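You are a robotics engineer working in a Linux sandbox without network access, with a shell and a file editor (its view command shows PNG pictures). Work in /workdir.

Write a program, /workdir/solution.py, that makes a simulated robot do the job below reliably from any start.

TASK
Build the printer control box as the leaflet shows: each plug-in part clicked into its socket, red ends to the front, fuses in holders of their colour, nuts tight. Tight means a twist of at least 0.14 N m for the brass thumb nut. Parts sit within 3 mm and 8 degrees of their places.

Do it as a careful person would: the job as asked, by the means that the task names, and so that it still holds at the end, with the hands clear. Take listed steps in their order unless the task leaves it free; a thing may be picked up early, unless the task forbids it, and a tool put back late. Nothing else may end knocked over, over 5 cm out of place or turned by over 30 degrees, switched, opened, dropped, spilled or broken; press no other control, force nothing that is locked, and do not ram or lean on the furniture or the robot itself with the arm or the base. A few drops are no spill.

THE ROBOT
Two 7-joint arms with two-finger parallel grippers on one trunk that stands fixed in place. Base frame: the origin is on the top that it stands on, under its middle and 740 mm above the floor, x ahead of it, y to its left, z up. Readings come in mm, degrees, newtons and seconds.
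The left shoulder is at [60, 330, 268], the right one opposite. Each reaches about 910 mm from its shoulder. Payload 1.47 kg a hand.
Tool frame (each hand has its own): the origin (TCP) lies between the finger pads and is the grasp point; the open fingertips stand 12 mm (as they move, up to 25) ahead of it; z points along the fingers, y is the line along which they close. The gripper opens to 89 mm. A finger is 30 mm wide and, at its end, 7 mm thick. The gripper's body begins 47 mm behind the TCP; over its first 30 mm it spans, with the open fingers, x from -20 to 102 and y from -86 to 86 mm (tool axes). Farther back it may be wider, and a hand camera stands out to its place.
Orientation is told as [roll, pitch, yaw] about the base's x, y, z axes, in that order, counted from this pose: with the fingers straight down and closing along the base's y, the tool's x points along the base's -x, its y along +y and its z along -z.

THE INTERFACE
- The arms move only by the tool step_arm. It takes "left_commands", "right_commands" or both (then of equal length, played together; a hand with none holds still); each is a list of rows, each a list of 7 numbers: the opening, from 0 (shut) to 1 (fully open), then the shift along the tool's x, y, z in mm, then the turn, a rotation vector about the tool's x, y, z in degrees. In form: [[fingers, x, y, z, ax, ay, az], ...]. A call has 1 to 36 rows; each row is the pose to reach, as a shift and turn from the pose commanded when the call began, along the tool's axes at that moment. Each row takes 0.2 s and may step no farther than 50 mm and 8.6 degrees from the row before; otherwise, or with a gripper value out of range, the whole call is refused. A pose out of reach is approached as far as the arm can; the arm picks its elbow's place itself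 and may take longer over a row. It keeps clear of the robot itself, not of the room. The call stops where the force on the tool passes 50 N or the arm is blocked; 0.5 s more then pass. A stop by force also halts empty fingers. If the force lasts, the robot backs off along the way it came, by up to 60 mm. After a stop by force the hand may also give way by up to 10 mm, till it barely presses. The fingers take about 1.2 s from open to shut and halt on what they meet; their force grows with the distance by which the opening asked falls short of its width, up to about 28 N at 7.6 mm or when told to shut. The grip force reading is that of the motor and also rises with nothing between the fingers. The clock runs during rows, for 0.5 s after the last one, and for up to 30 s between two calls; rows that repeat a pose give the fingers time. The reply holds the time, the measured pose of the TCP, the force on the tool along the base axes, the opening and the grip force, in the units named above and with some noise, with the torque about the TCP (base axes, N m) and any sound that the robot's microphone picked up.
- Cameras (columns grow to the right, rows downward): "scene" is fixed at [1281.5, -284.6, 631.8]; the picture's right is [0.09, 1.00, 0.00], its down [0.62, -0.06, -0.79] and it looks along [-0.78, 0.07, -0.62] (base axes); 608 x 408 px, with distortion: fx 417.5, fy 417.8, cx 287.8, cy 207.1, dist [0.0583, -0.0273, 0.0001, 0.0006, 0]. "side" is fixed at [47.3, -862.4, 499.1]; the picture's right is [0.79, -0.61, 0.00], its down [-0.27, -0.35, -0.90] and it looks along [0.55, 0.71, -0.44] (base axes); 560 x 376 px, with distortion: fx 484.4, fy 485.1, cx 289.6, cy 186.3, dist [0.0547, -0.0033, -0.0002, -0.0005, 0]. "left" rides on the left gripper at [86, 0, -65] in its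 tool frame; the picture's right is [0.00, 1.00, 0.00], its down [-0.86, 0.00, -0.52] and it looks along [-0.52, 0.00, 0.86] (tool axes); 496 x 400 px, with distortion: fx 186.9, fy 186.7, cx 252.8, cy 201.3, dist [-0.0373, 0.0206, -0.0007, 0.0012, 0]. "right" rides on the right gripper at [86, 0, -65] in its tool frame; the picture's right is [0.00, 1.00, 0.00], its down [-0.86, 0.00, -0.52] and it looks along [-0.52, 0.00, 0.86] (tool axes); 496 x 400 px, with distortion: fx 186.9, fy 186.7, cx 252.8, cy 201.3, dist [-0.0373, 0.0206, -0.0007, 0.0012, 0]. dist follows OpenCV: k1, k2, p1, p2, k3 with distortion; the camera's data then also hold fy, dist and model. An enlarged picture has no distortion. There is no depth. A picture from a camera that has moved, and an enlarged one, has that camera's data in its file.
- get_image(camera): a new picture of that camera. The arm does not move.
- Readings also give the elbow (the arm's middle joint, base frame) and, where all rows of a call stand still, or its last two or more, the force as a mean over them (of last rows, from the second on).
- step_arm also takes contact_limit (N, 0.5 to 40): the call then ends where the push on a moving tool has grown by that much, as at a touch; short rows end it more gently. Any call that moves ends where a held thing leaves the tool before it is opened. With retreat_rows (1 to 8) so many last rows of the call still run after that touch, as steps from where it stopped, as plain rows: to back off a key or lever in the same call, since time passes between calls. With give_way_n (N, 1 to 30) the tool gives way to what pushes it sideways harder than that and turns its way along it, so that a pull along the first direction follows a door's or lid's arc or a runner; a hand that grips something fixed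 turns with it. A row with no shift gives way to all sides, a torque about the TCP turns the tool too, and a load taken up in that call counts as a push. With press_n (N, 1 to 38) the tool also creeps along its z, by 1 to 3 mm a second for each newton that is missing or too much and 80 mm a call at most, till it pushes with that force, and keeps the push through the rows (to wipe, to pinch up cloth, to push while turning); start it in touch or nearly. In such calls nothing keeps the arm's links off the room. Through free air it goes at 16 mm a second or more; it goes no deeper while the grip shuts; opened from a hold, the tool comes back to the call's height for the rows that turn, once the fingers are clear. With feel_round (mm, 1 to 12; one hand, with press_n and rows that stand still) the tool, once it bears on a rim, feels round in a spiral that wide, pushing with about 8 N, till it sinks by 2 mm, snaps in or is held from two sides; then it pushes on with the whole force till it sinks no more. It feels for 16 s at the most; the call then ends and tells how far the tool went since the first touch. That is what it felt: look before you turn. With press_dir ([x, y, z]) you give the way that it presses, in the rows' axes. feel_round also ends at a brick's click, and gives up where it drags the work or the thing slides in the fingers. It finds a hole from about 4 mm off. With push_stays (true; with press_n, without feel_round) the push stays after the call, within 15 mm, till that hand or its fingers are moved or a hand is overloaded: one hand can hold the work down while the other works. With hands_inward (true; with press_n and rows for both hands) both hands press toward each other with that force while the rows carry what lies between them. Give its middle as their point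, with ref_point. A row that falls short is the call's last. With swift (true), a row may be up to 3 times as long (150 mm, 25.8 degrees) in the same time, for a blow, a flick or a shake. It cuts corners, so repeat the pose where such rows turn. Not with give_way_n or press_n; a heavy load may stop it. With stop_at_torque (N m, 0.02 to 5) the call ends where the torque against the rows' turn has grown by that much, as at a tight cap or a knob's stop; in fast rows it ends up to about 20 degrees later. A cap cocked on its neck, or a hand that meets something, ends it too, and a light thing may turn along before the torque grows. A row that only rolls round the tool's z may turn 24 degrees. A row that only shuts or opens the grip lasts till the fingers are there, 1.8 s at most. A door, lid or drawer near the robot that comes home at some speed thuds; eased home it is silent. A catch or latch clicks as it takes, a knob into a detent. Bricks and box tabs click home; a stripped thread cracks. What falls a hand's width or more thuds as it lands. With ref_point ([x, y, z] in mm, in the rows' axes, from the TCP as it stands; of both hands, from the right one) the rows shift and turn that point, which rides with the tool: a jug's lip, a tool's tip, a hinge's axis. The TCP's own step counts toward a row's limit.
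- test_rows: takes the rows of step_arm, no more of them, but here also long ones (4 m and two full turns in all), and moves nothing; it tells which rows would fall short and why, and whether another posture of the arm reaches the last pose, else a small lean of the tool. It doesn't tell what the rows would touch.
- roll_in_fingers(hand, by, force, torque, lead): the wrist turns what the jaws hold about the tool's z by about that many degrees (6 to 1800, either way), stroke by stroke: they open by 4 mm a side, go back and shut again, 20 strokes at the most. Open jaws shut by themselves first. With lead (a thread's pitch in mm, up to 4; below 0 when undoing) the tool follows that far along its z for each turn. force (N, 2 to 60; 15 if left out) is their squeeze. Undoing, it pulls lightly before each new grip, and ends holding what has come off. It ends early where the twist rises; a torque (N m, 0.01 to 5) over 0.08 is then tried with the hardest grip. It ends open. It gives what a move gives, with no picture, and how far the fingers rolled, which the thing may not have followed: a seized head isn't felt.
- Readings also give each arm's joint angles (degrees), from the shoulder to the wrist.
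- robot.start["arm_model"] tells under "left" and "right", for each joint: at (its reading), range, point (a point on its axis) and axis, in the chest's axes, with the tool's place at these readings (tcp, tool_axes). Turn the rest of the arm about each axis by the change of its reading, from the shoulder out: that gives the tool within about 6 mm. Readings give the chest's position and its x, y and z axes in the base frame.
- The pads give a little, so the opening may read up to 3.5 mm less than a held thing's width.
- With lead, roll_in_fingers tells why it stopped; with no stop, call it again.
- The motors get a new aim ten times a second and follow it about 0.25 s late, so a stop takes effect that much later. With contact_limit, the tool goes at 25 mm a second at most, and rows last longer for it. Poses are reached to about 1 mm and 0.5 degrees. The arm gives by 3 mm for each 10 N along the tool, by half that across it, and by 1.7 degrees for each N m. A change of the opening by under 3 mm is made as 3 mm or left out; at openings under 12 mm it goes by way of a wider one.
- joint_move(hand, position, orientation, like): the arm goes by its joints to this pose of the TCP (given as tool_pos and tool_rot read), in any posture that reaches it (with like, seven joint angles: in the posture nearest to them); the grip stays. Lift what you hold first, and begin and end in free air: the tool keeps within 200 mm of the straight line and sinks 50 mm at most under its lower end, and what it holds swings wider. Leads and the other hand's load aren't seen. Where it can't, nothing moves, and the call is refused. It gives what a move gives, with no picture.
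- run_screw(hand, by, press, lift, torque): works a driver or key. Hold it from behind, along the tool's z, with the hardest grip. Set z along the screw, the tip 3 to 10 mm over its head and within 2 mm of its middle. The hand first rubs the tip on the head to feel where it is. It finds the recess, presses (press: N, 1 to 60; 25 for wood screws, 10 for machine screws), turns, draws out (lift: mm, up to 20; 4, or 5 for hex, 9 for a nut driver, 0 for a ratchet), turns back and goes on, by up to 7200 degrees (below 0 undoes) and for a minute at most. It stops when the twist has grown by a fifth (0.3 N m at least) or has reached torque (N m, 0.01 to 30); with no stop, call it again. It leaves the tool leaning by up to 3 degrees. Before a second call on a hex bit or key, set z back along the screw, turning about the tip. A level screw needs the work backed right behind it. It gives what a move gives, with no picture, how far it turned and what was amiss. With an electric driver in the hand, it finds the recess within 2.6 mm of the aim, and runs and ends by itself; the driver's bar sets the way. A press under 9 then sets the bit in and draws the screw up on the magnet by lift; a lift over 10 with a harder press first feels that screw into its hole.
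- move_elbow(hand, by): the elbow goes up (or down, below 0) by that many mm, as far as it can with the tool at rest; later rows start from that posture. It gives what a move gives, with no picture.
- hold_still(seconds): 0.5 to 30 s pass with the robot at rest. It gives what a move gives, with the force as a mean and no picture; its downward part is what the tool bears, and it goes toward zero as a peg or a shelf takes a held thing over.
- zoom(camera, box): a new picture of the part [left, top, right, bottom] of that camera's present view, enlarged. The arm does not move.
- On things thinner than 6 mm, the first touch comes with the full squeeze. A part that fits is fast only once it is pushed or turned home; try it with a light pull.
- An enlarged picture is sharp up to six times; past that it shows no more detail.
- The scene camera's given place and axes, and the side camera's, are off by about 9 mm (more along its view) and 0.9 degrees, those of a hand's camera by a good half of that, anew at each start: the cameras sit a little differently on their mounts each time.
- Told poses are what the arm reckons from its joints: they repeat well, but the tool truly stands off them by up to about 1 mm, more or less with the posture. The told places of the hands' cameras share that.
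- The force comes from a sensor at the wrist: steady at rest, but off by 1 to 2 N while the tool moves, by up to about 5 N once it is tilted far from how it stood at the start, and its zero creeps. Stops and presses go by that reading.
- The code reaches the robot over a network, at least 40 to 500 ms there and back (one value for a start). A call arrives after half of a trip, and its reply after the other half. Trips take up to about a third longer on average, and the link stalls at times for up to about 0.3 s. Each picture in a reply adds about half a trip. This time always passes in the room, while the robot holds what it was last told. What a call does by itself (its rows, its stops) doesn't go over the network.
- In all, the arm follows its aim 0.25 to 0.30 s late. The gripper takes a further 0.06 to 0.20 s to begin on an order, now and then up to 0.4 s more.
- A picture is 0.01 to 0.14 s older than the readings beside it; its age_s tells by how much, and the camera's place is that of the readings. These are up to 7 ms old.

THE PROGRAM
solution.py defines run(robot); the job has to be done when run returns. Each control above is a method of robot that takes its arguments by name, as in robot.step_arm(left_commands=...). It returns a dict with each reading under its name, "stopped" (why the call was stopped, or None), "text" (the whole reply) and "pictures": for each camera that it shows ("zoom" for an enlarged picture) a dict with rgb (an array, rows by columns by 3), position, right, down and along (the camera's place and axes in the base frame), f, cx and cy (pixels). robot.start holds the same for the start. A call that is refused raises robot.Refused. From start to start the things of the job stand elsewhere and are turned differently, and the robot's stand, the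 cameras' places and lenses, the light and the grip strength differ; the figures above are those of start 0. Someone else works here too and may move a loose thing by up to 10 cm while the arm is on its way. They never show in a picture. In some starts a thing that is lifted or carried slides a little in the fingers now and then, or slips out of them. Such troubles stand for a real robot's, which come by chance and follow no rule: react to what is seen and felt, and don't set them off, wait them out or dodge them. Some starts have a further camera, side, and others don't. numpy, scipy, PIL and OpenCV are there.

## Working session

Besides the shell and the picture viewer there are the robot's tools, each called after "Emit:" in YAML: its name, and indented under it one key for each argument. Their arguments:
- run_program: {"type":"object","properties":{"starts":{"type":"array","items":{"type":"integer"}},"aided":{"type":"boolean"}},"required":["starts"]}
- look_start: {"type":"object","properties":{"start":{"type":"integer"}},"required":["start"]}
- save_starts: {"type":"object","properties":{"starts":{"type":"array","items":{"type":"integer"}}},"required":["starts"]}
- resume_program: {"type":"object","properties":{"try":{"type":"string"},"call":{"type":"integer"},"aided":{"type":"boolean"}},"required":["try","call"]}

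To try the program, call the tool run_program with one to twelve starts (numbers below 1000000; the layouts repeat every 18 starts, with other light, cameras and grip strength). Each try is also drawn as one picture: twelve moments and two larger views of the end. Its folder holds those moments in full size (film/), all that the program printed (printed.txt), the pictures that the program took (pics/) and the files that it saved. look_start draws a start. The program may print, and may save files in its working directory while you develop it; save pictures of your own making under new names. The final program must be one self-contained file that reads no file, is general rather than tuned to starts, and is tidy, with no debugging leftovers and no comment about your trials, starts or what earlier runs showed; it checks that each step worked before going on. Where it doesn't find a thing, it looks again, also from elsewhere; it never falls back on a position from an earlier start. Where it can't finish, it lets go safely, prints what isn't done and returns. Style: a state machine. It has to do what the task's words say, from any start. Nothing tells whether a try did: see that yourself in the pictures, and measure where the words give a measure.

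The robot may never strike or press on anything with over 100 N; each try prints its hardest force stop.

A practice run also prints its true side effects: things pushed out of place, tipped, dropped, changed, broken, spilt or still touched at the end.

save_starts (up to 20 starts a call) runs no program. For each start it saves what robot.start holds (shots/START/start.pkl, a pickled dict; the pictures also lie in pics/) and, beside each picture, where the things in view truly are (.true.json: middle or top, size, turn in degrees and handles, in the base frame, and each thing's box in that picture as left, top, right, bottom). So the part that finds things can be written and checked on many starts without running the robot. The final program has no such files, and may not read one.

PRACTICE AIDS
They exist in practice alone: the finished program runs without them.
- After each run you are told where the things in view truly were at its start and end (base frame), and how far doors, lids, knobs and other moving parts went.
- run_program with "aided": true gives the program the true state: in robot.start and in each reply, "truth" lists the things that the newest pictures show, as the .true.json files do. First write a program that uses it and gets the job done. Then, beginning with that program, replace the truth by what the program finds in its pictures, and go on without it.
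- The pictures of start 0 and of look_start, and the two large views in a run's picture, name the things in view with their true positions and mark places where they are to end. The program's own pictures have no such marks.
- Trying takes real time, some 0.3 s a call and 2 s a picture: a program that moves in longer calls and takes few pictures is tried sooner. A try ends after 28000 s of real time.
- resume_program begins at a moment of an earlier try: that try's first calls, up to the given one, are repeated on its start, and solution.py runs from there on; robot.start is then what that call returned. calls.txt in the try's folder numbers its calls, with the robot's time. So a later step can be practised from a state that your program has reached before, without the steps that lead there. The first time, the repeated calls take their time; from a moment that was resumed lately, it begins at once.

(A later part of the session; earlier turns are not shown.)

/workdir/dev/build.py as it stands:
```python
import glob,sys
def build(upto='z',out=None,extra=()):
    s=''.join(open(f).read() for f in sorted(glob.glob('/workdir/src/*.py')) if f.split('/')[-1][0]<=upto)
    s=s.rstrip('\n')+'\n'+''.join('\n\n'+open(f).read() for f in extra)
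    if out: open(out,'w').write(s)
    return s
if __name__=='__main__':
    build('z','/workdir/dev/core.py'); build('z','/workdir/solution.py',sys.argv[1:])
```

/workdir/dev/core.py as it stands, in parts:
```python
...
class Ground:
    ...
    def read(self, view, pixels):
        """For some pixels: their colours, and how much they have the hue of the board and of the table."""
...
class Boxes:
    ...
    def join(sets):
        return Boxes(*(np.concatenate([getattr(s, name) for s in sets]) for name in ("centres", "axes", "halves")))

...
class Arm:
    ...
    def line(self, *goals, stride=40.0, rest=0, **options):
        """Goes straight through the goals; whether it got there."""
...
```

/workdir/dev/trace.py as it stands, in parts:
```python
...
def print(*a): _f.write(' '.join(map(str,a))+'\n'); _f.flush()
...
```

```bash
cd /workdir && cat src/n_plan.py src/o_hands.py
```

```text
# ----------------------------------------------------------------------------
# Planning: a grasp that suits both where a part lies and where it is to go
# ----------------------------------------------------------------------------
GAPS = ((5.0, 0.0), (3.2, 0.6), (2.2, 1.5))  # between pad and part while the hand is open, with their costs
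RELEASE_GAP = 2.0
LEAST_OPENING = 12.5
HOVER = 32.0
LARGEST_DROP = 6.0  # of a part that is let go because the hand has met the board first
STRAINS = (5, 10, 40)  # what is asked of the arm, at first and at the most


def opening_for(width, gap):
    return min(max(width + 2 * gap, LEAST_OPENING), FULL_OPENING)


def way_out(tool):
    """Upward, in the plane of the pads."""
    return unit(EZ - tool[2, 1] * tool[:3, 1])


@dataclass(eq=False)
class Grasps:
    """All the ways to lay the pads on one handle with the tool turned one way; in the part's frame."""

    kind: Kind
    handle: Handle
    axes: np.ndarray

    @cached_property
    def tool(self):
        return pose((self.handle.low + self.handle.high) / 2 - fingertip(self.handle.width) * self.axes[:, 2], self.axes)

    @cached_property
    def choices(self):
        """The shifts of the tool at which the pads hold enough of the handle and meet nothing else of the part; and their costs."""
        size, width = self.handle.high - self.handle.low, self.handle.width
        steps = [(np.arange(12) - 5.5) / 12 * side if k != self.handle.axis else (0,) for k, side in enumerate(size)]
        face, whole = lattice(*steps) @ self.axes, np.prod(size) / width
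        offsets = lattice([x for x in range(-19, 20) if abs(x) > 11 or x % 2 == 0], (0,), np.arange(-9, 12, 0.7))
        covered = ramp(np.minimum(PAD_HALF_WIDTH - np.abs(face[:, 0] - offsets[:, :1]), offsets[:, 2:] - face[:, 2]), 0.3, 2.3)
        areas = covered.mean(1) * whole
        off_centre = np.abs(covered @ face[:, 0]) / np.maximum(covered.sum(1), 1)
        fingers = hand_boxes(width + 12, width + 0.9).grown((1.2, 0, 1.4)).at(self.tool)
        shifts = offsets @ self.axes.T
        good = (areas > 11) & (fingers.clearance(self.kind.boxes, shifts, 1.0) > 0)
        return shifts[good], (60 / np.maximum(areas, 1) + 0.1 * off_centre + 0.03 * np.abs(offsets[:, 0]))[good]


@cache
def grasps_of(kind):
    found = []
    for handle, angle, sign in itertools.product(kind.handles, range(0, 360, 5), SIGNS):
        across = sign * np.eye(3)[handle.axis]
        along = turn(across, angle) @ np.eye(3)[handle.axis - 1]
        found.append(Grasps(kind, handle, np.column_stack([np.cross(across, along), across, along])))
    return found


@dataclass
class Move:
    """One carry of a part, from its pose to a target pose."""

    start: np.ndarray
    target: np.ndarray
    grasp: np.ndarray  # the tool in the part's frame
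    width: float
    opening: float
    cost: float
    postures: tuple  # of the arm, at the start and at the target
    place: object = None  # the place that the part is fitted into; none where it is only set down


@dataclass
class Goal:
    """Poses, all with the same side up, in which a move may leave a part."""

    targets: np.ndarray
    costs: np.ndarray
    most_lean: float = 76.0
    place: object = None
    suits: object = field(default=lambda k: True)
    known: dict = field(default_factory=dict)  # postures and strains, by grasps


class Planner:
    def __init__(self, kinematics, bench, thing, most_strain=STRAINS[-1]):
        self.kinematics, self.bench, self.kind, self.most_strain = kinematics, bench, thing.kind, most_strain
        self.standing = Boxes.join([bench.standing([thing]), bench.beyond])

    def crowding(self, hand, tool, shifts):
        """The cost of having the hand at each shift from a pose; without end where it does not fit."""
        hand = hand.at(tool)
        costs = np.full(len(shifts), np.inf)
        above = hand.clearance(self.bench.floor, shifts, 3.0)
        fits = above > 0.6
        if fits.any():
            room = hand.clearance(self.standing, shifts[fits], 7.0)
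            costs[fits] = np.where(room > 1.0, 4 / np.maximum(room, 1) - 4 / 7 + 0.8 / above[fits], np.inf)
        return costs

    def arm_is_clear(self, joints):
        return link_boxes(self.kinematics.chain(joints)[0][0]).clearance(Boxes.join([self.standing, self.bench.floor]), enough=1.0)[0] > -15

    def take_costs(self, grasps, gripped, lying):
        """For each choice of the grasps: the cost of taking the part where it lies, and the opening to do it with."""
        shifts, costs = grasps.choices
        tool, width, shifts = gripped @ grasps.tool, grasps.handle.width, shifts @ gripped[:3, :3].T
        spans = [np.abs(apply(inverse(tool) @ T, self.kind.shape.hull)[:, 1]).max() for T in (lying, gripped)]
        openings = np.array([opening_for(width, gap + max(spans[0] - spans[1], 0)) for gap, _ in GAPS]).round(1)
        each = np.full((len(GAPS), len(shifts)), np.inf)
        for k in reversed(range(len(GAPS))):
            each[k] = GAPS[k][1] + self.crowding(hand_boxes(openings[k], width, 6), tool, shifts)
            if each[k].min() == np.inf:
                break
        if each.min() < np.inf:
            each += 6 * (hand_boxes(width, 0).at(tool).clearance(self.standing, shifts, 1.0) < 0)  # something else is between the pads
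            fingers, part = hand_boxes(openings[0]).at(tool), self.kind.boxes.at(lying)
            for rise in (5, 12, 20):
                each[:, fingers.clearance(part, shifts + rise * way_out(tool), 1.0) < 0.6] = np.inf
        return costs + each.min(0), openings[each.argmin(0)]

    def release_costs(self, grasps, target):
        """For each choice of the grasps: the cost of letting the part go at a target."""
        hand = hand_boxes(grasps.handle.width + 2 * RELEASE_GAP, grasps.handle.width, 6)
        return self.crowding(hand, target @ grasps.tool, grasps.choices[0] @ target[:3, :3].T)

    def endings(self, goal, grasps, most_strain):
        """The targets of a goal to which the arm can bring the part with these grasps: each one's index, posture and cost."""
        if grasps not in goal.known:
            samples = goal.targets[::1 if goal.place else 11]
            fits = len(grasps.choices[0]) and any(self.release_costs(grasps, target).min() < np.inf for target in samples)
            goal.known[grasps] = self.kinematics.take_up(goal.targets @ grasps.tool, 12.0) if fits else (None, goal.costs + np.inf)
        postures, strains = goal.known[grasps]
        return [(k, postures[k], strains[k] + goal.costs[k]) for k in np.nonzero(strains < most_strain)[0]]

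    def search(self, start, goals, skews=(np.eye(3),), foresight=False):
        """The cheapest move from the start pose to one of the goals; a skew is a turn that the shutting fingers give the part.

        In foresight any move will do, but it has to leave the arm some slack.
        """
        most_strain, options = self.most_strain * (0.7 if foresight else 1), []
        alongs = np.array([grasps.axes[:, 2] for grasps in grasps_of(self.kind)])
        for spin, skew, goal in itertools.product(self.kind.spins, skews, goals):
            T = self.kind.turned(start, start[:3, :3].T @ skew @ start[:3, :3] @ spin)
            first, last = np.degrees(np.arccos(np.clip(-np.array([T[2, :3], goal.targets[0, 2, :3]]) @ alongs.T, -1, 1)))
            costs = (first / 33) ** 2 + 2 * last / goal.most_lean + 3 * (last / goal.most_lean) ** 4 + angle_between(skew, np.eye(3)) / 5
            options += [(costs[k], grasps_of(self.kind)[k], T, goal) for k in np.nonzero((first < 78) & (last <= goal.most_lean + 1))[0]]
        options = [option for option in options if not foresight or self.endings(option[3], option[1], most_strain)]
        if not options:
            return None
        tools = np.array([T @ grasps.tool for _, grasps, T, _ in options])
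        postures, strains = self.kinematics.take_up(tools, 9.0)
        for mishap in self.bench.mishaps:
            if distance(mishap, start) < self.kind.shape.radius + 30:
                alike = np.abs(np.sum(tools[:, :3, 1:3] * mishap[:3, 1:3], 1)) > 0.92  # in the closing line, and in the fingers' line
                strains += alike[:, 0] * (2 + 2.5 * alike[:, 1])
        bases, moves = strains + [cost + grasps.handle.cost for cost, grasps, *_ in options], []
        for index in [index for index in np.argsort(bases) if strains[index] < most_strain]:
            (_, grasps, T, goal), base, posture = options[index], bases[index], postures[index]
            if len(moves) >= (1 if foresight else 5) or any(move.cost < base + 1 for move in moves):
                break
            endings = sorted((cost + 0.002 * np.abs(end - posture).max(), k, end) for k, end, cost in self.endings(goal, grasps, most_strain))
            if not endings or not self.arm_is_clear(posture):
                continue
            taking, openings = self.take_costs(grasps, T, start)
            for cost, k, end in itertools.islice((ending for ending in endings if taking.min() < np.inf and goal.suits(ending[1])), 25):
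                target = goal.targets[k]
                total = taking + self.release_costs(grasps, target)
                grasp = shifted(grasps.tool, grasps.choices[0][total.argmin()])
                if total.min() < np.inf and self.arm_is_clear(end) and self.can_reach(T @ grasp, posture) and self.can_reach(target @ grasp, end):
                    moves.append(Move(T, target, grasp, grasps.handle.width, openings[total.argmin()], base + cost + total.min(),
                                      (posture, end), goal.place))
                    break
        return min(moves, key=lambda move: move.cost, default=None)

    def can_reach(self, tool, posture):
        outward = 6 * unit(tool[:3, 3] - self.kinematics.shoulder)
        return self.kinematics.solve([shifted(tool, outward + rise * way_out(tool)) for rise in (0, HOVER)], posture)[1].all()

    def fitted(self, place):
        targets = np.array([self.kind.turned(place.pose, axes) for axes in self.kind.symmetries])
        return [Goal(group, np.zeros(len(group)), place.joint.most_lean, place) for group in np.split(targets, len(self.kind.tops))]

    @cached_property
    def spots(self):
        """Free spots on the kit board to set the part down on, with their costs."""
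        radius = self.kind.shape.radius
        inset = 0.6 * radius + 12
        points = apply(self.bench.kit, lattice(*(np.arange(low + inset, high - inset, 10.0) for low, high in BOARD.T), (0,)))
        room = self.standing.distances(points + 3 * EZ).min(1) - radius
        reach = np.linalg.norm((points - self.kinematics.shoulder)[:, :2], axis=1)
        costs = np.where(room > 10, 40 / np.clip(room, 10, 50) + (np.maximum(np.abs(reach - 470) - 110, 0) / 70) ** 2, np.inf)
        for mishap in self.bench.mishaps:
            costs += 3 * (np.linalg.norm((points - mishap[:3, 3])[:, :2], axis=1) < 45)
        spots = []
        while costs.min() < 12 and len(spots) < 24:
            spots.append((points[costs.argmin()], costs.min()))
            costs = np.where(np.linalg.norm(points - spots[-1][0], axis=1) < 55, np.inf, costs)
        return spots

    def laid_down(self, ups, then=()):
        """For each of these sides, the goal of lying on a free spot with it up, so that one of the later goals is a move away."""
        goals = []
        for up in ups if self.spots else ():
            targets, costs = [], []
            for (spot, cost), yaw in itertools.product(self.spots, range(0, 360, 20)):
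                axes = turn(EZ, yaw) @ swing(up, EZ)
                heights = self.kind.shape.hull @ axes[2]
                targets.append(pose(spot - axes @ self.kind.shape.middle * (1, 1, 0) - heights.min() * EZ, axes))
                costs.append(cost + 0.5 * axes[:, 2] @ unit((spot - self.kinematics.shoulder) * (1, 1, 0)))
            goals.append(Goal(np.array(targets), np.array(costs) - min(costs)))
            if then:
                goals[-1].suits = cache(partial(self.leads_to, then, targets))
        return goals

    def leads_to(self, goals, starts, k):
        return self.search(starts[k], goals, foresight=True)

    def put_back(self, move, grasp, joints):
        """The move, ended on a free spot instead: with the part lying as it lay, or else with the fingers straight down."""
        hand = hand_boxes(move.opening, move.width)
        for goal in self.laid_down([move.start[2, :3], -grasp[:3, 2]]):
            tools = goal.targets @ grasp
            if hand.at(tools[0]).clearance(self.bench.floor)[0] < -LARGEST_DROP:
                continue
            ends, strains = self.kinematics.take_up(tools, 12.0)
            for k in np.argsort(goal.costs + strains + 0.01 * np.abs(ends - joints).max(1)):
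                if strains[k] < np.inf and hand.at(tools[k]).clearance(self.standing)[0] > 4 and self.arm_is_clear(ends[k]):
                    return replace(move, target=goal.targets[k], postures=(joints, ends[k]), place=None)
        return replace(move, target=move.start, postures=move.postures[::-1], place=None)

    def elsewhere(self, start, then=()):
        """A move to a free spot that leaves the part lying much as it does; it may turn as the fingers shut."""
        for side in sorted([*np.eye(3), *-np.eye(3)], key=lambda side: -side @ start[2, :3]):
            up = self.kind.settled(side)
            flatten = swing(start[:3, :3] @ up, EZ)
            tilts = [np.eye(3)] + [flatten] * int(angle_between(flatten, np.eye(3)) > 6)
            skews = [turn(EZ, yaw) @ tilt for yaw in (0, -12, 12, -24, 24, -36, 36) for tilt in tilts]
            move = side @ start[2, :3] > 0.5 and self.search(start, self.laid_down([up], () if side[2] < 0 else then), skews)
            if move:
                return move
        return None

    def plans(self, place, start):
        """Moves that bring the part nearer to its place, or none, in turn: the most direct first."""
        fitted = self.fitted(place)
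        yield self.search(start, fitted)
        if "fuse" in self.kind.name:
            upright = [goal for holder in self.bench.free_holders() for goal in self.fitted(holder)]
        else:
            upright = self.laid_down(self.kind.tops, fitted)
        yield self.search(start, upright)
        yield self.search(start, self.laid_down(self.kind.sides, fitted + upright))
        yield self.elsewhere(start, fitted + upright)


def next_move(kinematics, bench, thing, place):
    """A part's next move toward a place, or out of the way if it is not for that place.

    A detour is better than a contorted arm, but not a second detour.
    """
    planners = [Planner(kinematics, bench, thing, most_strain) for most_strain in STRAINS]
    if thing.kind is not place.kind:
        return next(filter(None, (planner.elsewhere(thing.pose) for planner in planners)), None)
    easy, hard, utmost = (planner.plans(place, thing.pose) for planner in planners)
    order = [easy, easy, hard, hard, easy, easy, hard, hard] if thing.staged else [easy] * 4 + [hard] * 4
    return next(filter(None, map(next, order + [utmost] * 4)), None)


# ----------------------------------------------------------------------------
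# Handling: taking a part, setting it down, fitting it and pushing it home
# ----------------------------------------------------------------------------
WORLD = np.eye(4)
WIGGLE = np.array([min(k / 12, 1, (22 - k) / 3) * turn(EZ, 45 * k) @ EX for k in range(1, 23)])  # a spiral out and back in
SLIDES = lattice((0,), (0,), (-1.5, -3, -5, -8))
TILTS = (0, -8, 8, -18, 18)
THREAD_LEAD = 0.8
NUT_TORQUE = 0.22  # N m; tight is 0.14


class Hands:
    def __init__(self, arm, bench):
        self.arm, self.bench = arm, bench
        self.held = None  # the part between the fingers
        self.grasp = None  # the tool in its frame
        self.width = 0.0

    def rise(self, by=HOVER):
        self.arm.shift(by * way_out(self.arm.aim), stride=10)

    def refind(self, thing, shifts=(3, 3, 0.3), turns=(1, 1, 3)):
        """Moves a part to where one more picture shows it; whether it does."""
        view = self.arm.look(thing.corners, 10)
        self.bench.screen([view], [thing])
        found, edges = fit_edges(thing.kind.shape, thing.pose, [view], (8,) + REACHES, doubts(thing.pose, WORLD, shifts, turns), thing.pose)
        thing.score = edges + 0.5 * Clues(view, self.bench.ground, thing.kind, thing.middle, 0).colour_score(found)
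        if edges < 0.22 or thing.score < FOUND - 0.1:
            return False
        thing.pose = found
        return True

    def refind_host(self, place):
        host = place.carrier
        view = self.arm.look(host.corners, 4)
        others = [thing.boxes.grown(0.5) for thing in self.bench.things if thing is not host]
        view.screens = Boxes.join([view.hand.grown(1), *others] + [self.bench.box.boxes] * (host is not self.bench.box))
        prior = doubts(host.pose, WORLD, (2, 2, 0.4), (0.1, 0.1, 1))
        starts = [shifted(host.pose, 1.2 * way) for way in (0 * EX, EX, -EX, EY, -EY)]
        found, host.score = best_fit(fit_edges(host.kind.shape, T, [view], REACHES, prior, host.pose) for T in starts)
        if host.score > 0.3:
            host.pose = found

    def grip(self, thing, move):
        arm, tool = self.arm, thing.pose @ move.grasp
        out = way_out(tool)
        top = np.max((thing.corners - apply(tool, fingertip(move.opening) * EZ)) @ out) + PAD_HALF_WIDTH * abs(tool[2, 0])
        grazing = hand_boxes(move.opening, move.width).at(tool).clearance(self.bench.floor, -1.5 * out[None])[0] < 0
        short = arm.approach(tool, out, (np.clip(top + 2, 7, HOVER - 4), 3, -2.5 * grazing))
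        if short > 3:
            raise Setback(f"the fingers met something {short:.0f} mm above their grasp")
        if arm.stopped:
            arm.shift((0.7 + fingertip(max(move.width, 18)) - fingertip(max(move.opening, 18))) * out)
        arm.set_opening(0)
        self.held, self.width = thing, move.width
        self.grasp = move.grasp @ pose(apply(inverse(tool), arm.tool[:3, 3]) * (1, 0, 1))
        if not self.holds():
            self.bench.mistaken.append(thing)
            raise Lost("the fingers shut on nothing")
        if move.place and not self.holds_squarely():
            self.let_go()
            raise Setback("the fingers did not shut on the part as planned")

    def holds(self):
        return self.arm.width > 2

    def holds_squarely(self):
        return -3.5 < self.arm.width - self.width < 1.8

    def study_hold(self):
        """Measures how the part sits in the fingers; it may have slid down or tilted."""
        arm, thing = self.arm, self.held
        thing.pose = arm.tool @ inverse(self.grasp)
        if not self.holds():
            raise Lost("the part has slipped out of the fingers")
        view = arm.look(thing.corners, 7)
        expected, pads = view.tool @ inverse(self.grasp), view.tool @ pose((0, 0, fingertip(arm.width) - 4))

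        def fit(T, sag, handicap):
            found, score = fit_edges(thing.kind.shape, T, [view], (8, 6) + REACHES, doubts(T, view.tool, (2, 2, sag), (0.3, 8, 0.3)), T)
            return found, score - handicap

        fits = [fit(shifted(pads @ pose(axes=turn(EY, tilt)) @ inverse(pads) @ expected, slide), 3, 0.08) for slide in SLIDES for tilt in TILTS]
        thing.pose, thing.score = best_fit(fits + [fit(expected, 0.3, 0)])
        if thing.score > 0.2:
            self.grasp = inverse(thing.pose) @ view.tool
        arm.load = thing.kind.boxes.at(inverse(self.grasp)).grown(0 if thing.score > 0.2 else 10)

    def lift(self):
        """Lifts the part, and draws it away from the arm's own column if it lies close to that."""
        arm, start = self.arm, self.arm.aim
        outward = arm.outward(self.held.pose)
        close = np.linalg.norm(outward) < self.held.kind.shape.radius + 100
        arm.shift(6 * way_out(start), stride=3)
        arm.shift(HOVER * (way_out(start) + 0.6 * close * unit(outward)), stride=10)
        if self.holds() and not self.holds_squarely() and arm.force[2] < arm.idle_force[2] - 1.5:
            arm.line(start, stride=3, contact_limit=6)
            self.let_go()
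            raise Setback("the fingers have caught hold of something heavier")
        self.study_hold()

    def carry(self, move, height):
        goal, obstacles = move.target @ self.grasp, self.bench.obstacles([self.held])
        if hand_boxes(self.arm.width).at(goal).clearance(obstacles)[0] < -LARGEST_DROP:
            raise Setback("the part has turned too far in the fingers")
        self.arm.travel(shifted(goal, height * EZ), obstacles, move.postures[1])
        self.study_hold()

    def let_go(self):
        """Opens the fingers as far as there is room, up to 5 mm a side."""
        arm, others = self.arm, self.bench.standing([self.held])
        self.held.pose = arm.tool @ inverse(self.grasp)
        gaps = [gap for gap in (5, 4, 3) if hand_boxes(arm.width + 2 * gap).at(arm.tool).clearance(others)[0] > 1]
        self.held = arm.load = None
        if not arm.opening:
            arm.set_opening(opening_for(arm.width, max(gaps, default=RELEASE_GAP)))

    def insert(self, place):
        """Lowers the held part into a place; where it meets the rim, it is wiggled until it sinks in."""
        arm, joint = self.arm, place.joint
        if not self.holds_squarely() or self.held.score < 0.2:
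            raise Setback("the part does not sit squarely in the fingers")
        self.refind_host(place)
        goal = place.seat_for(self.held) @ self.grasp
        rim = arm.approach(goal, EZ, (joint.mouth + 6, joint.mouth + 2, joint.mouth - 3, -4))

        def is_over(height):
            return self.holds() and not arm.clicked and arm.tool[2, 3] - goal[2, 3] > height

        for k, (force, radius) in enumerate(((3, 1.6), (4, 2.6))):
            if is_over(max(joint.inside, rim - 1.5)):
                arm.press(force, goal[:3, 3] + radius * WIGGLE)
            if is_over(joint.inside):
                self.push(joint.forces[k:k + 1])
        if not self.holds():
            raise Lost("the part has slipped out of the fingers")
        return not is_over(joint.inside)

    def push(self, forces):
        """Pushes down harder and harder until a click is heard, and eases off."""
        self.arm.press(6)
        for force in forces:
            if not self.arm.clicked:
                self.arm.bear(force)
        self.arm.bear(1)

    def push_home(self, kind, seat, forces):
        """Pushes with shut fingers on the top of a part that stands over its seat."""
        arm, handle = self.arm, kind.handles[0]
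        top = apply(seat, (*(handle.low + handle.high)[:2] / 2, handle.high[2]))
        tool = pose(top + fingertip(0) * EZ, swing(arm.aim[:3, 2], -EZ) @ arm.aim[:3, :3])
        arm.set_opening(0)
        if not -2.5 < arm.approach(tool, EZ, (13, 6, -3.5)) < 7:
            raise Setback("the fingertips did not meet the part's top where it should be")
        self.push(forces)
        self.rise()

    def tighten(self, seat):
        """Rolls the nut down its stud until the twist says that it is tight."""
        arm, lowest = self.arm, (seat @ self.grasp)[2, 3]
        for _ in range(8):
            arm.call("roll_in_fingers", hand=arm.side, by=900, force=20, torque=NUT_TORQUE, lead=THREAD_LEAD)
            arm.aim, arm.opening, height = arm.tool, arm.width, arm.tool[2, 3] - lowest
            if not self.holds():
                raise Lost("the nut has come off its stud")
            if "rose to the torque asked for" in (arm.stopped or ""):
                return
            if height < -1:
                arm.shift(-height * EZ)
        raise Setback("the nut does not get tight")
```

```bash
cd /workdir && rm -rf /tmp/src_prewrap && cp -r src /tmp/src_prewrap && cat > dev/wrap.py <<'EOF'
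"""Suggest/apply wraps for lines over 120 characters."""
import glob, io, tokenize, sys, ast
LIM=120
def wrap_file(path):
    src=open(path).read(); before=ast.dump(ast.parse(src)); manual=set()
    while True:
        lines=src.split('\n')
        toks=list(tokenize.generate_tokens(io.StringIO(src).readline))
        todo=[i for i,l in enumerate(lines) if len(l)>LIM and l not in manual]
        if not todo: break
        i=todo[0]; line=lines[i]; stack=[]; cands=[]
        for k,t in enumerate(toks):
            if t.start[0]>i+1: break
            if t.start[0]==i+1 and stack and k and toks[k-1].start[0]==i+1 and t.type not in (tokenize.NL,tokenize.COMMENT):
                prev=toks[k-1]; pen=None
                if t.string=='for': pen=0
                elif prev.string==',': pen=1
                elif t.string in('if','and','or'): pen=0.7
                elif t.string=='else': pen=1.5
                elif t.string in '+-' and t.type==tokenize.OP and line[t.end[1]]==' ': pen=1.3
                elif t.string in ('*','&','@','/') and line[t.end[1]]==' ': pen=2
                if pen is not None and not (stack[-1][2] and prev.string==','):
                    col=stack[-1][1]
                    a=line[:t.start[1]].rstrip(); b=' '*col+line[t.start[1]:]
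                    if len(a)<=LIM and len(b)<=LIM and col<=64:
                        cands.append((len(stack)*3+pen+ (0 if t.string=='for' else (LIM-len(a))/60) + (t.string=='for')*len(a)/500+ (len(b.strip())<14)*1.5,a,b))
            if t.type==tokenize.OP and t.string in '([{': stack.append([t.string,t.end[1],False])
            elif t.type==tokenize.OP and t.string in ')]}': stack.pop()
            elif stack and t.string in('for','lambda'): stack[-1][2]=True
            elif stack and t.string in('in',':'): stack[-1][2]=False
        if not cands: manual.add(line); continue
        _,a,b=min(cands); lines[i:i+1]=[a,b]; print(f'{path[13:]}:\n{a}\n{b}'); src='\n'.join(lines)
    assert ast.dump(ast.parse(src))==before
    if 'apply' in sys.argv: open(path,'w').write(src)
    return [(path,l) for l in src.split('\n') if l in manual]
rest=[]
for p in sorted(glob.glob('/workdir/src/*.py')): rest+=wrap_file(p)
print('=== MANUAL')
for p,l in rest: print(p[13:],l,sep='\n')
EOF
python3 dev/wrap.py | awk '/^[a-z]_[a-z]*\.py:?$/{if($0!=last)print; last=$0; next}{print}'
```

```text
b_kin.py:
            rise = np.arctan2(wrists[:, 2],
                              np.hypot(*wrists.T[:2])) + np.arccos((upper**2 + span**2 - fore**2) / (2 * upper * span))
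        strains = np.sum((beyond / (15, 15, 15, 14, 50, 60, 35)) ** 2,
                         axis=1) + np.sum((cramped / (5, 5, 9)) ** 2, axis=1)
c_shapes.py:
                rows += [[*(a + (b - a) * (k + 0.5) / count), *((b - a) / length), *planes[f, :3],
                          *planes[g, :3], index]
d_models.py:
        block("white", 15, (-7, 10.3), (7, 8.6)), block("red", 15, (-10.9, -7), (7, 9.1)),
                                                 block("blue", 13, 12.9, (8.6, 11.8))]
    return [block(colour, 5.5, 19, (6.8, 20), 0.8)] + [block("metal", 0.8, (y - 2.6, y + 2.6), (0, 7.5))
                                                       for y in (-4.6, 4.6)]
    bars = [prism("yellow", 2, (6.5, 8.95),
                  [(sign * x, y) for x, y in ((-21, -19.4), (-19.4, -21), (21, 19.4), (19.4, 21))])
    rings = [prism("yellow", 2, (6.5, 8.95),
                   [(radius + 0.95 * u) * turn(EZ, angle + 11.25 * v)[:2, 0] for u in SIGNS for v in SIGNS])
    return [block("grey", 180, 110,
                  (30, 33))] + skirts + holes + collar("grey", (0, 0), (40.6, 40.6), 3.1, (33, 43), 1.2)
        walls += [block("orange", 174, sorted((52 * sign, 55 * sign)), (0, 16)),
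                  block("orange", xs, (notch - 8, notch + 8), (0, 28))]
        walls += [prism("orange", 0, xs,
                        [(55 * u, 0), (55 * u, 46), (notch + 10 * u, 46), (notch + 8 * u, 44), (notch + 8 * u, 0)])
e_vision.py:
            lens, plain = (np.array([[picture["f"], 0, picture["cx"]], [0, picture[name], picture["cy"]], [0, 0, 1]])
                           for name in ("fy", "f"))
        return cv2.GaussianBlur(cv2.LUT(self.rgb, 48.4 * (np.arange(256, dtype=np.float32) / 16 + 0.3) ** 0.6), (0, 0),
                                0.7)
    gaps = steps[2:-2][best] + np.clip(0.5 * (right[pick] - left[pick])
                                       / (2 * mid[pick] - left[pick] - right[pick] + 1e-6), -0.5, 0.5)
        step = np.linalg.solve((rows.T * weights) @ rows + stiffness, (rows.T * weights) @ gaps
                               + np.sum(stiffness * pull, 1))
f_colour.py:
HUES = {"blue": (220, 22, 0.52), "green": (135, 30, 0.3), "red": (0, 14, 0.5), "yellow": (48, 12, 0.45),
        "brass": (42, 16, 0.35),
    return ramp(off, spread + 5,
                spread - 5) * ramp(hsv[..., 1] - saturation * (1 - 0.45 * ramp(hsv[..., 2], 0.65, 0.9)), -0.08, 0.08)
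g_boxes.py:
        spans = (np.abs(lines @ self.axes[i]) @ self.halves[i, :, None]
                 + np.abs(lines @ others.axes[j]) @ others.halves[j, :, None])
        for width, thick, zs in ((2 * PAD_HALF_WIDTH, 7.2, (tip - 3, tip)), (32, 8.2, (tip - 17, tip - 3)),
                                 (32, 11, (tip - 42, tip - 17)),
                                 (20, 18, (tip - 42, tip - 27)), (34, 35, (tip - 62, tip - 42)),
                                 (34, 43, (-95, tip - 58))):
    for a, b, radius in ((points[2], points[3], 70), (points[3], points[4], 52),
                         (points[4], points[4] + (points[6] - points[4]) / 3, 50)):
g_kinds.py:
    def __init__(self, name, count, solids, mark, grips, symmetry=1, tumbles=True, bulk=None,
                 reversible=False, sides="xy"):
    Kind("driver", 5, driver_solids(), "blue", handles("xy", 13, 12.9, (9, 21.7))
         + handles("xy", 15, (-10.9, 10.3), (7, 8.6), 1)
    *(Kind(f"{colour} fuse", 1, fuse_solids(colour), colour, handles("xy", 5.5, 19, (7, 20))
           + handles("z", 3.6, 14.5, (0, 20), 2), 2)
    Kind("wifi", 1, wifi_solids(), "purple", handles("xy", (-4.5, 11.5), 13, (8.6, 17.5))
         + handles("xy", 24.8, 15.9, (7, 8.6), 2)
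    Kind("grommet", 2, grommet_solids(), "black", handles("xy", 12, 23.6, (0, 21.7))
         + handles("z", 12, 23.6, (0, 21.7), 1), 2,
h_search.py:
    xx, yy, xy = (cv2.GaussianBlur(np.einsum("ijk,ijk->ij", a, b), (0, 0), 1.0)
                  for a, b in ((gx, gx), (gy, gy), (gx, gy)))
        seen = view.sees(view.eye
                         + rays * ((sight @ sight) / (rays @ sight))[:, None]).reshape(points[::3, ::3].shape[:2])
        seen = cv2.erode(cv2.resize(seen.astype(np.float32), points.shape[:2], interpolation=cv2.INTER_NEAREST),
                         np.ones((3, 3)))
        edges = edge_evidence(sample(tones, view.project(grid(fine, fine) + centre)), 1 / min(pitch, np.sqrt(pitch)),
                              shape.contrast)
        scores[(likeness > 1 + 2 * np.cos(np.radians(apart)))
               & (np.linalg.norm(offsets - offsets[best], axis=1) < kind.shape.radius / 4)] = -np.inf
        scores = np.hstack([sum(clue.rate(axes, offsets, some, stage) for clue in clues)
                            for some in np.array_split(shifts, len(shifts) // 250 + 1)])
    best = best_fit(map(refine,
                        [*guesses, *(pose(centre + offset - R @ shape.middle, R) for R, offset in zip(axes, offsets))]))
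j_arm.py:
        return pose(self.reading("tool_pos"),
                    Rotation.from_euler("xyz", self.reading("tool_rot"), degrees=True).as_matrix() @ DOWN)
            rows = [[float(v) for v in (self.opening / FULL_OPENING, *s[:3, 3], *turn_vector(s[:3, :3]))]
                    for s in steps]
            if not self.line(shifted(wanted, bias), stride=np.clip(distance(wanted, self.aim) / 6, 1, 4),
                             contact_limit=touch):
                self.call("joint_move", hand=self.side, position=goal[:3, 3].tolist(), orientation=rotation.tolist(),
                          like=joints.tolist())
        postures = np.clip(postures, self.kinematics.limits[:, 0] + 8, self.kinematics.limits[:, 1]
                           - [8, 8, 8, 8, 8, 50, 8])
        return all(bulk.at(tools[k]).clearance(obstacles, enough=margin + 1)[0] > margin
                   for k in range(-1, count - 1)) and all(
        for level in [low + rise
                      for rise in (0, 30, 70) if low + rise < high] + [high + rise for rise in (0, 25, 50, 90, 150)]:
            if reached.all() and np.abs(postures[1]
                                        - joints)[::2].max() < 35 and self.sweep_is_clear(*postures, obstacles, margin):
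        postures, reached = self.kinematics.solve([goal, goal],
                                                  [like, self.kinematics.elbow_up(goal[None])[0]], 20, 4.0)
k_find.py:
    mask = cv2.morphologyEx((tint(hue_saturation(view.rgb), 18, 22, 0.3) > 0.5).astype(np.uint8), cv2.MORPH_OPEN,
                            np.ones((3, 3)))
        rows = np.vstack([np.hstack([pose_rows(m, kit), -pose_rows(m, view.camera)])
                          for m, view in zip(matches, telling)])
l_bench.py:
    return Boxes.join([Boxes.around(solids)]
                      + [slab.at(pose((x, y, 0), turn(EZ, yaw))) for x, y, _ in shoulders for yaw in range(0, 180, 30)])
        return min((thing.kind.turned(self.pose, axes) for axes in thing.kind.symmetries),
                   key=partial(angle_between, thing.pose))
        return [Place(step, name + f" {k + 1}" * (len(spots) > 1), KINDS[name], host, (*spot, z), joint)
                for k, spot in enumerate(spots)]
    return [board, *plugs(3, "driver"), *plugs(4, "relay", "wifi"), *plugs(5, "terminal"),
            *plugs(6, "yellow fuse", "red fuse", joint=BLADES),
            *each(7, "grommet", box, NOTCHES, 24, Joint("snug", 22, 12)), lid,
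            *each(9, "nut", box, STUDS, 48.6, Joint("thread", 12, 8, 1)),
            *each(10, "fan", lid, [(0, 0)], 33, Joint("snap", 10, 6)),
            *each(11, "guard", lid, [(0, 0)], 46.5, Joint("snap", 6.5, 4))]
        self.floor = Boxes.around([block("", *BOARD.T, (-100, 0)),
                                   block("", 2400, 2400, (-300, -BOARD_THICKNESS))]).at(kit)
        self.fixtures = Boxes.join([Boxes.around(box_walls() + box_bosses() + fuse_holders()
                                                 + [MAINBOARD_STAND]).at(kit), robot_boxes(shoulders)])
        return Boxes.join([self.fixtures, self.leaflet]
                          + [thing.boxes for thing in self.things if thing not in without])
        return Boxes.join([self.floor, self.beyond, self.standing(without)]
                          + ([] if self.things else [self.unexplored]))
        return [place for place in holders
                if all(np.linalg.norm(thing.middle - apply(place.pose, 10 * EZ)) > 9 for thing in self.things)]
            view.screens = Boxes.join([view.hand, self.standing(without), self.leaflet.grown(8),
                                       self.floor.grown(-3).only([0])])
            return list(np.unique(np.maximum(point[2] - np.arange(0, min(kind.shape.radius, 30) + 6, 4.0),
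                                             top + BOX_FLOOR[2])))
        return [top] if inset > reach else [top
                                            - BOARD_THICKNESS] if inset < -reach else list(top - np.arange(0, 13, 4.0))
            seen = view.shows(view.project(flat),
                              3) & (self.ground.inset(view.on_level(view.project(flat), self.kit[2, 3])) < -2)
            return sum(weight * ndimage.map_coordinates(paper, [at.imag, at.real], order=0).mean(1)
                       for at, weight in cells)
                    shares[marks.index("black")] = np.maximum(shares[marks.index("black")],
                                                              self.ground.roughness(view, points[window]))
                rivals = [Thing(kind, *search_pose(kind, chosen, self.ground, centre, leeway,
                                                   self.floors(kind, centre, leeway), 3, ()))
        mistakes = sum(old.kind is thing.kind and np.linalg.norm(old.middle - thing.middle) < 12
                       for old in self.mistaken)
                for thing in sorted(self.candidates(views, points, charts[mark], list(group)),
                                    key=lambda thing: -thing.score):
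m_eyes.py:
CALIBRATION_VIEWS = ((-130, 25, 0, 230), (-70, 45, 30, 230), (-10, 15, -5, 200), (20, 50, 40, 260), (70, 40, 15, 220),
                     (130, 25, 0, 230))
               and link_boxes(self.arm.kinematics.chain(joints[k])[0][0]).clearance(obstacles, enough=1.0)[0] > -15
               and suits(goals[k]))
            goals.append(pose(target + away * turn(EZ, bearing) @ turn(EY, -lean) @ EZ
                              - axes @ CAMERA_MOUNT[:3, 3], axes))
            self.stand_to_see(apply(kit, (0, 0, 20)), away, partial(angle_apart, outward + bearing),
                              ((lean, tilt, 0), (25, 0, 30)))
            return sum(weight * max(80 - angle_apart(bearing, used), 0)
                       for used, weight in zip(bearings[::-1], (1.5, 0.6, 0.6)))
        tiles = lattice(*(low + (np.arange(count) + 0.5) * side / count
                          for low, side, count in zip(area[0], size, counts)), (0,))
n_plan.py:
        return pose((self.handle.low + self.handle.high) / 2
                    - fingertip(self.handle.width) * self.axes[:, 2], self.axes)
        covered = ramp(np.minimum(PAD_HALF_WIDTH - np.abs(face[:, 0] - offsets[:, :1]), offsets[:, 2:] - face[:, 2]),
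                       0.3, 2.3)
            fits = len(grasps.choices[0]) and any(self.release_costs(grasps, target).min() < np.inf
                                                  for target in samples)
            goal.known[grasps] = self.kinematics.take_up(goal.targets @ grasps.tool,
                                                         12.0) if fits else (None, goal.costs + np.inf)
            first, last = np.degrees(np.arccos(np.clip(-np.array([T[2, :3], goal.targets[0, 2, :3]])
                                                       @ alongs.T, -1, 1)))
            options += [(costs[k], grasps_of(self.kind)[k], T, goal)
                        for k in np.nonzero((first < 78) & (last <= goal.most_lean + 1))[0]]
                alike = np.abs(np.sum(tools[:, :3, 1:3] * mishap[:3, 1:3],
                                      1)) > 0.92  # in the closing line, and in the fingers' line
            endings = sorted((cost + 0.002 * np.abs(end - posture).max(), k, end)
                             for k, end, cost in self.endings(goal, grasps, most_strain))
            for cost, k, end in itertools.islice((ending for ending in endings if taking.min() < np.inf
                                                  and goal.suits(ending[1])), 25):
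                    moves.append(Move(T, target, grasp, grasps.handle.width, openings[total.argmin()],
                                      base + cost + total.min(),
        return self.kinematics.solve([shifted(tool, outward + rise * way_out(tool)) for rise in (0, HOVER)],
                                     posture)[1].all()
        return [Goal(group, np.zeros(len(group)), place.joint.most_lean, place)
                for group in np.split(targets, len(self.kind.tops))]
        points = apply(self.bench.kit,
                       lattice(*(np.arange(low + inset, high - inset, 10.0) for low, high in BOARD.T), (0,)))
        costs = np.where(room > 10, 40 / np.clip(room, 10, 50)
                         + (np.maximum(np.abs(reach - 470) - 110, 0) / 70) ** 2, np.inf)
            move = side @ start[2, :3] > 0.5 and self.search(start,
                                                             self.laid_down([up], () if side[2] < 0 else then), skews)
o_hands.py:
WIGGLE = np.array([min(k / 12, 1, (22 - k) / 3) * turn(EZ, 45 * k) @ EX
                   for k in range(1, 23)])  # a spiral out and back in
        found, edges = fit_edges(thing.kind.shape, thing.pose, [view], (8,) + REACHES,
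                                 doubts(thing.pose, WORLD, shifts, turns), thing.pose)
        top = np.max((thing.corners - apply(tool, fingertip(move.opening) * EZ))
                     @ out) + PAD_HALF_WIDTH * abs(tool[2, 0])
            found, score = fit_edges(thing.kind.shape, T, [view], (8, 6) + REACHES,
                                     doubts(T, view.tool, (2, 2, sag), (0.3, 8, 0.3)), T)
        fits = [fit(shifted(pads @ pose(axes=turn(EY, tilt)) @ inverse(pads) @ expected, slide), 3, 0.08)
                for slide in SLIDES for tilt in TILTS]
p_job.py:
        ranks = {(place, thing): (min(distance(thing.pose, place.pose), 25), self.setbacks[thing] // 2,
                                  tilt_of(thing.pose) > 30, -thing.score)
            found, thing.score = search_pose(thing.kind, views, bench.ground, thing.middle, leeway, floors,
                                             guesses=guesses)
        if thing.score < FOUND or any(distance(found, twin.pose) < 8
                                      for twin in bench.of_kind(thing.kind) if twin is not thing):
        gaps = {other: other.boxes.clearance(thing.boxes, enough=60.0)[0]
                for other in self.bench.loose() if other is not thing}
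        self.move = Planner(self.arm.kinematics, self.bench,
                            self.thing).put_back(self.move, self.hands.grasp, self.arm.joints)
=== MANUAL
b_kin.py
        """A posture for each goal, and its strain: how folded, stretched or twisted it is; without end where it is out of reach."""
f_colour.py
        plain = (np.maximum(board, table) > 0.8) & view.shows(pixels) & (self.inset(view.on_level(pixels, self.kit[2, 3])) > (-40 if whole else -200))
g_boxes.py
    """The hand in its own frame, with the room that the fingers sweep while they shut, and room to spare behind them."""
h_search.py
    """The pose that fits the views best, for a part that lies within the leeway of a point on one of the floors; and its score."""
j_arm.py
        """Closes in on a goal, leg by leg, taking out what the joints' friction leaves; how far short of it the tool ends."""
        """Bears straight down on what the tool rests on; the aim moves aslant, since the arm bends outward under a load."""
l_bench.py
            middles, ways = lines[:, :1] + 1j * lines[:, 1:2] - complex(*points[0, 0, :2]), np.exp(1j * np.radians(lines[:, 2:]))
        """Points with their leeways at which to try for a part: where its mark shows most, then all over the half-built box."""
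n_plan.py
        """The shifts of the tool at which the pads hold enough of the handle and meet nothing else of the part; and their costs."""
        return link_boxes(self.kinematics.chain(joints)[0][0]).clearance(Boxes.join([self.standing, self.bench.floor]), enough=1.0)[0] > -15
            each += 6 * (hand_boxes(width, 0).at(tool).clearance(self.standing, shifts, 1.0) < 0)  # something else is between the pads
        """The targets of a goal to which the arm can bring the part with these grasps: each one's index, posture and cost."""
        """The cheapest move from the start pose to one of the goals; a skew is a turn that the shutting fingers give the part.
            costs = (first / 33) ** 2 + 2 * last / goal.most_lean + 3 * (last / goal.most_lean) ** 4 + angle_between(skew, np.eye(3)) / 5
                if total.min() < np.inf and self.arm_is_clear(end) and self.can_reach(T @ grasp, posture) and self.can_reach(target @ grasp, end):
        """For each of these sides, the goal of lying on a free spot with it up, so that one of the later goals is a move away."""
        """The move, ended on a free spot instead: with the part lying as it lay, or else with the fingers straight down."""
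                if strains[k] < np.inf and hand.at(tools[k]).clearance(self.standing)[0] > 4 and self.arm_is_clear(ends[k]):
```

```bash
cd /workdir && cat dev/ed.py; sed -n 1,200p dev/mock.py; ls dev; python3 dev/build.py dev/trace.py && cp dev/core.py /tmp/core_prewrap.py && time OMP_NUM_THREADS=1 python3 dev/mock.py 17 9 > /tmp/mock_before.txt 2>&1; tail -15 /tmp/mock_before.txt
```

```text
def sub(p,*pairs):
    p='/workdir/'+p; s=open(p).read()
    for a,b in zip(pairs[::2],pairs[1::2]):
        assert s.count(a)==1,(p,s.count(a),a)
        s=s.replace(a,b)
    open(p,'w').write(s)
def cut(p,a,b,new):
    p='/workdir/'+p; s=open(p).read(); i=s.index(a); j=s.index(b,i) if b else len(s)
    open(p,'w').write(s[:i]+new+s[j:])
# kinematic dry run of solution.py (trace build) with vision stubbed: mock.py [layouts]
import sys,os,pickle,time,glob,types,re,numpy as np
from multiprocessing import Pool
def go(n):
    os.makedirs(f'/tmp/mock/{n}',exist_ok=True); os.chdir(f'/tmp/mock/{n}')
    m=types.ModuleType('sol'); sys.modules['sol']=m; exec(compile(open('/workdir/solution.py').read(),'/workdir/solution.py','exec'),m.__dict__)
    D=pickle.load(open(f'/workdir/dev/benches/{n}.pkl','rb')); S=dict(D['start']); S['pictures']=pickle.load(open(f'/workdir/shots/{n}/start.pkl','rb'))['pictures']
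    def cam(T): T=T@m.CAMERA_MOUNT; return dict(position=T[:3,3],right=T[:3,0],down=T[:3,1],along=T[:3,2])
    for h in('left','right'): S['pictures'][h].update(cam(m.pose(S[h+'_tool_pos'],m.Rotation.from_euler('xyz',S[h+'_tool_rot'],degrees=True).as_matrix()@m.DOWN)))
    class Rb:
        class Refused(Exception): pass
        start=S
        def __init__(s): s.k={h:m.Kinematics(S,h) for h in('left','right')}; s.q={h:np.array(S[h+'_joint angles']) for h in s.k}; s.t=0; s.w=89
        def T(s,h): return s.k[h].chain(s.q[h])[2][0]
        def rep(s,h,stopped=None,text=''):
            T=s.T(h); s.t+=0.8
            return {h+'_tool_pos':T[:3,3],h+'_tool_rot':m.Rotation.from_matrix(T[:3,:3]@m.DOWN).as_euler('xyz',degrees=True),h+'_joint angles':s.q[h],h+'_grip_width':round(s.w,1),'text':text,'stopped':stopped,'time_s':s.t}
        def joint_move(s,hand,position,orientation,like):
            T=m.pose(position,m.Rotation.from_euler('xyz',orientation,degrees=True).as_matrix()@m.DOWN); q=s.k[hand].solve(T,like,margin=0)[0][0]
            s.t+=1.5+np.abs(q-s.q[hand]).max()/90; s.q[hand]=q; return s.rep(hand)
        def step_arm(s,contact_limit=None,press_n=None,press_dir=None,give_way_n=None,stop_at_torque=None,**k):
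            (key,rows),=k.items(); h=key[:-9]; T0=s.T(h); job=m._J[0]; stop=None; rows=np.array(rows); assert len(rows)<=36 and 0<=rows[0,0]<=1
            w=rows[-1,0]*89; th=job.thing
            if w<s.w and th is not None and job.move and s.w>=job.move.width-.1 and th.boxes.distances(m.apply(T0,m.lattice(range(-14,15,2),(0,job.move.width/2-.5),(12,16,m.fingertip(job.move.width)-.5)))).min()<.3: w=max(w,job.move.width)
            if w==0 and job.hands and job.hands.held: w=s.w
            s.w=w; last=np.eye(4)
            for r in rows:
                d=m.pose(r[1:4],m.turn(r[4:],1)); assert m.distance(d,last)<50 and m.angle_between(d,last)<24; last=d; T=T0@d; s.t+=.2
                if contact_limit and job.hands.held: low=(job.move.target@job.hands.grasp)[2,3]
                elif contact_limit and w==0: low=(th.corners[:,2].max() if th else D['K'][2,3]+4)+m.fingertip(0)
                else: low=-1e9
                if T[2,3]<low: T[2,3]=low; stop='touch'
                q,ok=s.k[h].solve(T,s.q[h],margin=0); s.q[h]=q[0]
                if stop: break
            return s.rep(h,stop,'heard: snap' if press_n and press_n>(15 if th.kind.count>1 else 25) else '')
        def zoom(s,camera,box): r=s.rep(camera); s.t-=.3; r['pictures']={'zoom':dict(S['pictures'][camera],rgb=np.zeros((4,4,3)),dist=0,**cam(s.T(camera)))}; return r
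        def roll_in_fingers(s,hand,**k):
            job=m._J[0]; s.q[hand]=s.k[hand].solve(job.move.target@job.hands.grasp,s.q[hand])[0][0]; s.w=27; return s.rep(hand,TIGHT)
    class G(m.Ground):
        def __init__(s,kit,views): s.kit=kit; s.to_kit=m.inverse(kit); s.grey=s.board=0
    G.__name__='Ground'; G.__module__='sol'; m.Ground=G
    m.guess_kit=lambda v:D['K']; m.fit_outline=m.fit_walls=lambda *a:(D['K'],np.eye(4)); m.fit_edges=lambda s,T,*a,**k:(T,.8)
    m.search_pose=lambda *a,**k:(m._J[0].thing.pose,1.); m.Clues=lambda *a:types.SimpleNamespace(colour_score=lambda T:.5)
    def disc(B,views):
        if not B.things: B.leaflet=B.leaflet_boxes(*D['leaflet']); B.things=[m.Thing(m.KINDS[k],T) for k,T in D['things']]
    m.Bench.discover=disc
    m.run(Rb()); L=open('log.txt').read().split('\n')
    bad=[l for l in L if l and not re.match(r'\s|==',l)]
    if 'Traceback' in ''.join(bad): bad=L[-9:]
    return f'L{n}: moves {sum("plan " in l for l in L)} '+' | '.join(bad)[:700]
TIGHT='the twist at the wrist rose to the torque asked for'
if __name__=='__main__':
    with Pool(2,maxtasksperchild=1) as p:
        for s in p.imap(go,sys.argv[1:] or sorted(int(os.path.basename(f)[:-4]) for f in glob.glob('/workdir/dev/benches/*.pkl'))): print(s,flush=True)
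C0.pkl
benches
build.py
cal.py
core.py
cv.py
d1.py
d2.py
data.py
drops.py
e1.py
e2.py
ed.py
ends.py
ev.py
f1.py
gr.py
k0.py
k1.py
lint.py
m5.py
m6.py
m7.py
m_board.py
m_box.py
m_box2.py
m_parts.py
meas.py
mock.py
mont.py
mp.py
p1.py
p2.py
p3.py
p4.py
pics.py
py
q1.py
q2.py
q3.py
r0.py
r1.py
r2.py
r3.py
r4.py
r5.py
r6.py
r7.py
rect.py
resume.py
s1.py
s2.py
s3.py
show.sh
snapl.py
subset.py
sum.sh
sv.py
t1.py
tm.sh
trace.py
v1.py
v2.py
v3.py
v4.py
v5.py
v6.py
wrap.py
x1.py
x2.py
x_rows.py
xlib.py
L17: moves 38 The control box is built. | END 1844.689673458734 cpu 50.364144548 MB 180
L9: moves 35 The control box is built. | END 1702.7217842066484 cpu 38.090362176 MB 178
real	0m51.168s
user	1m28.197s
sys	0m0.369s
```

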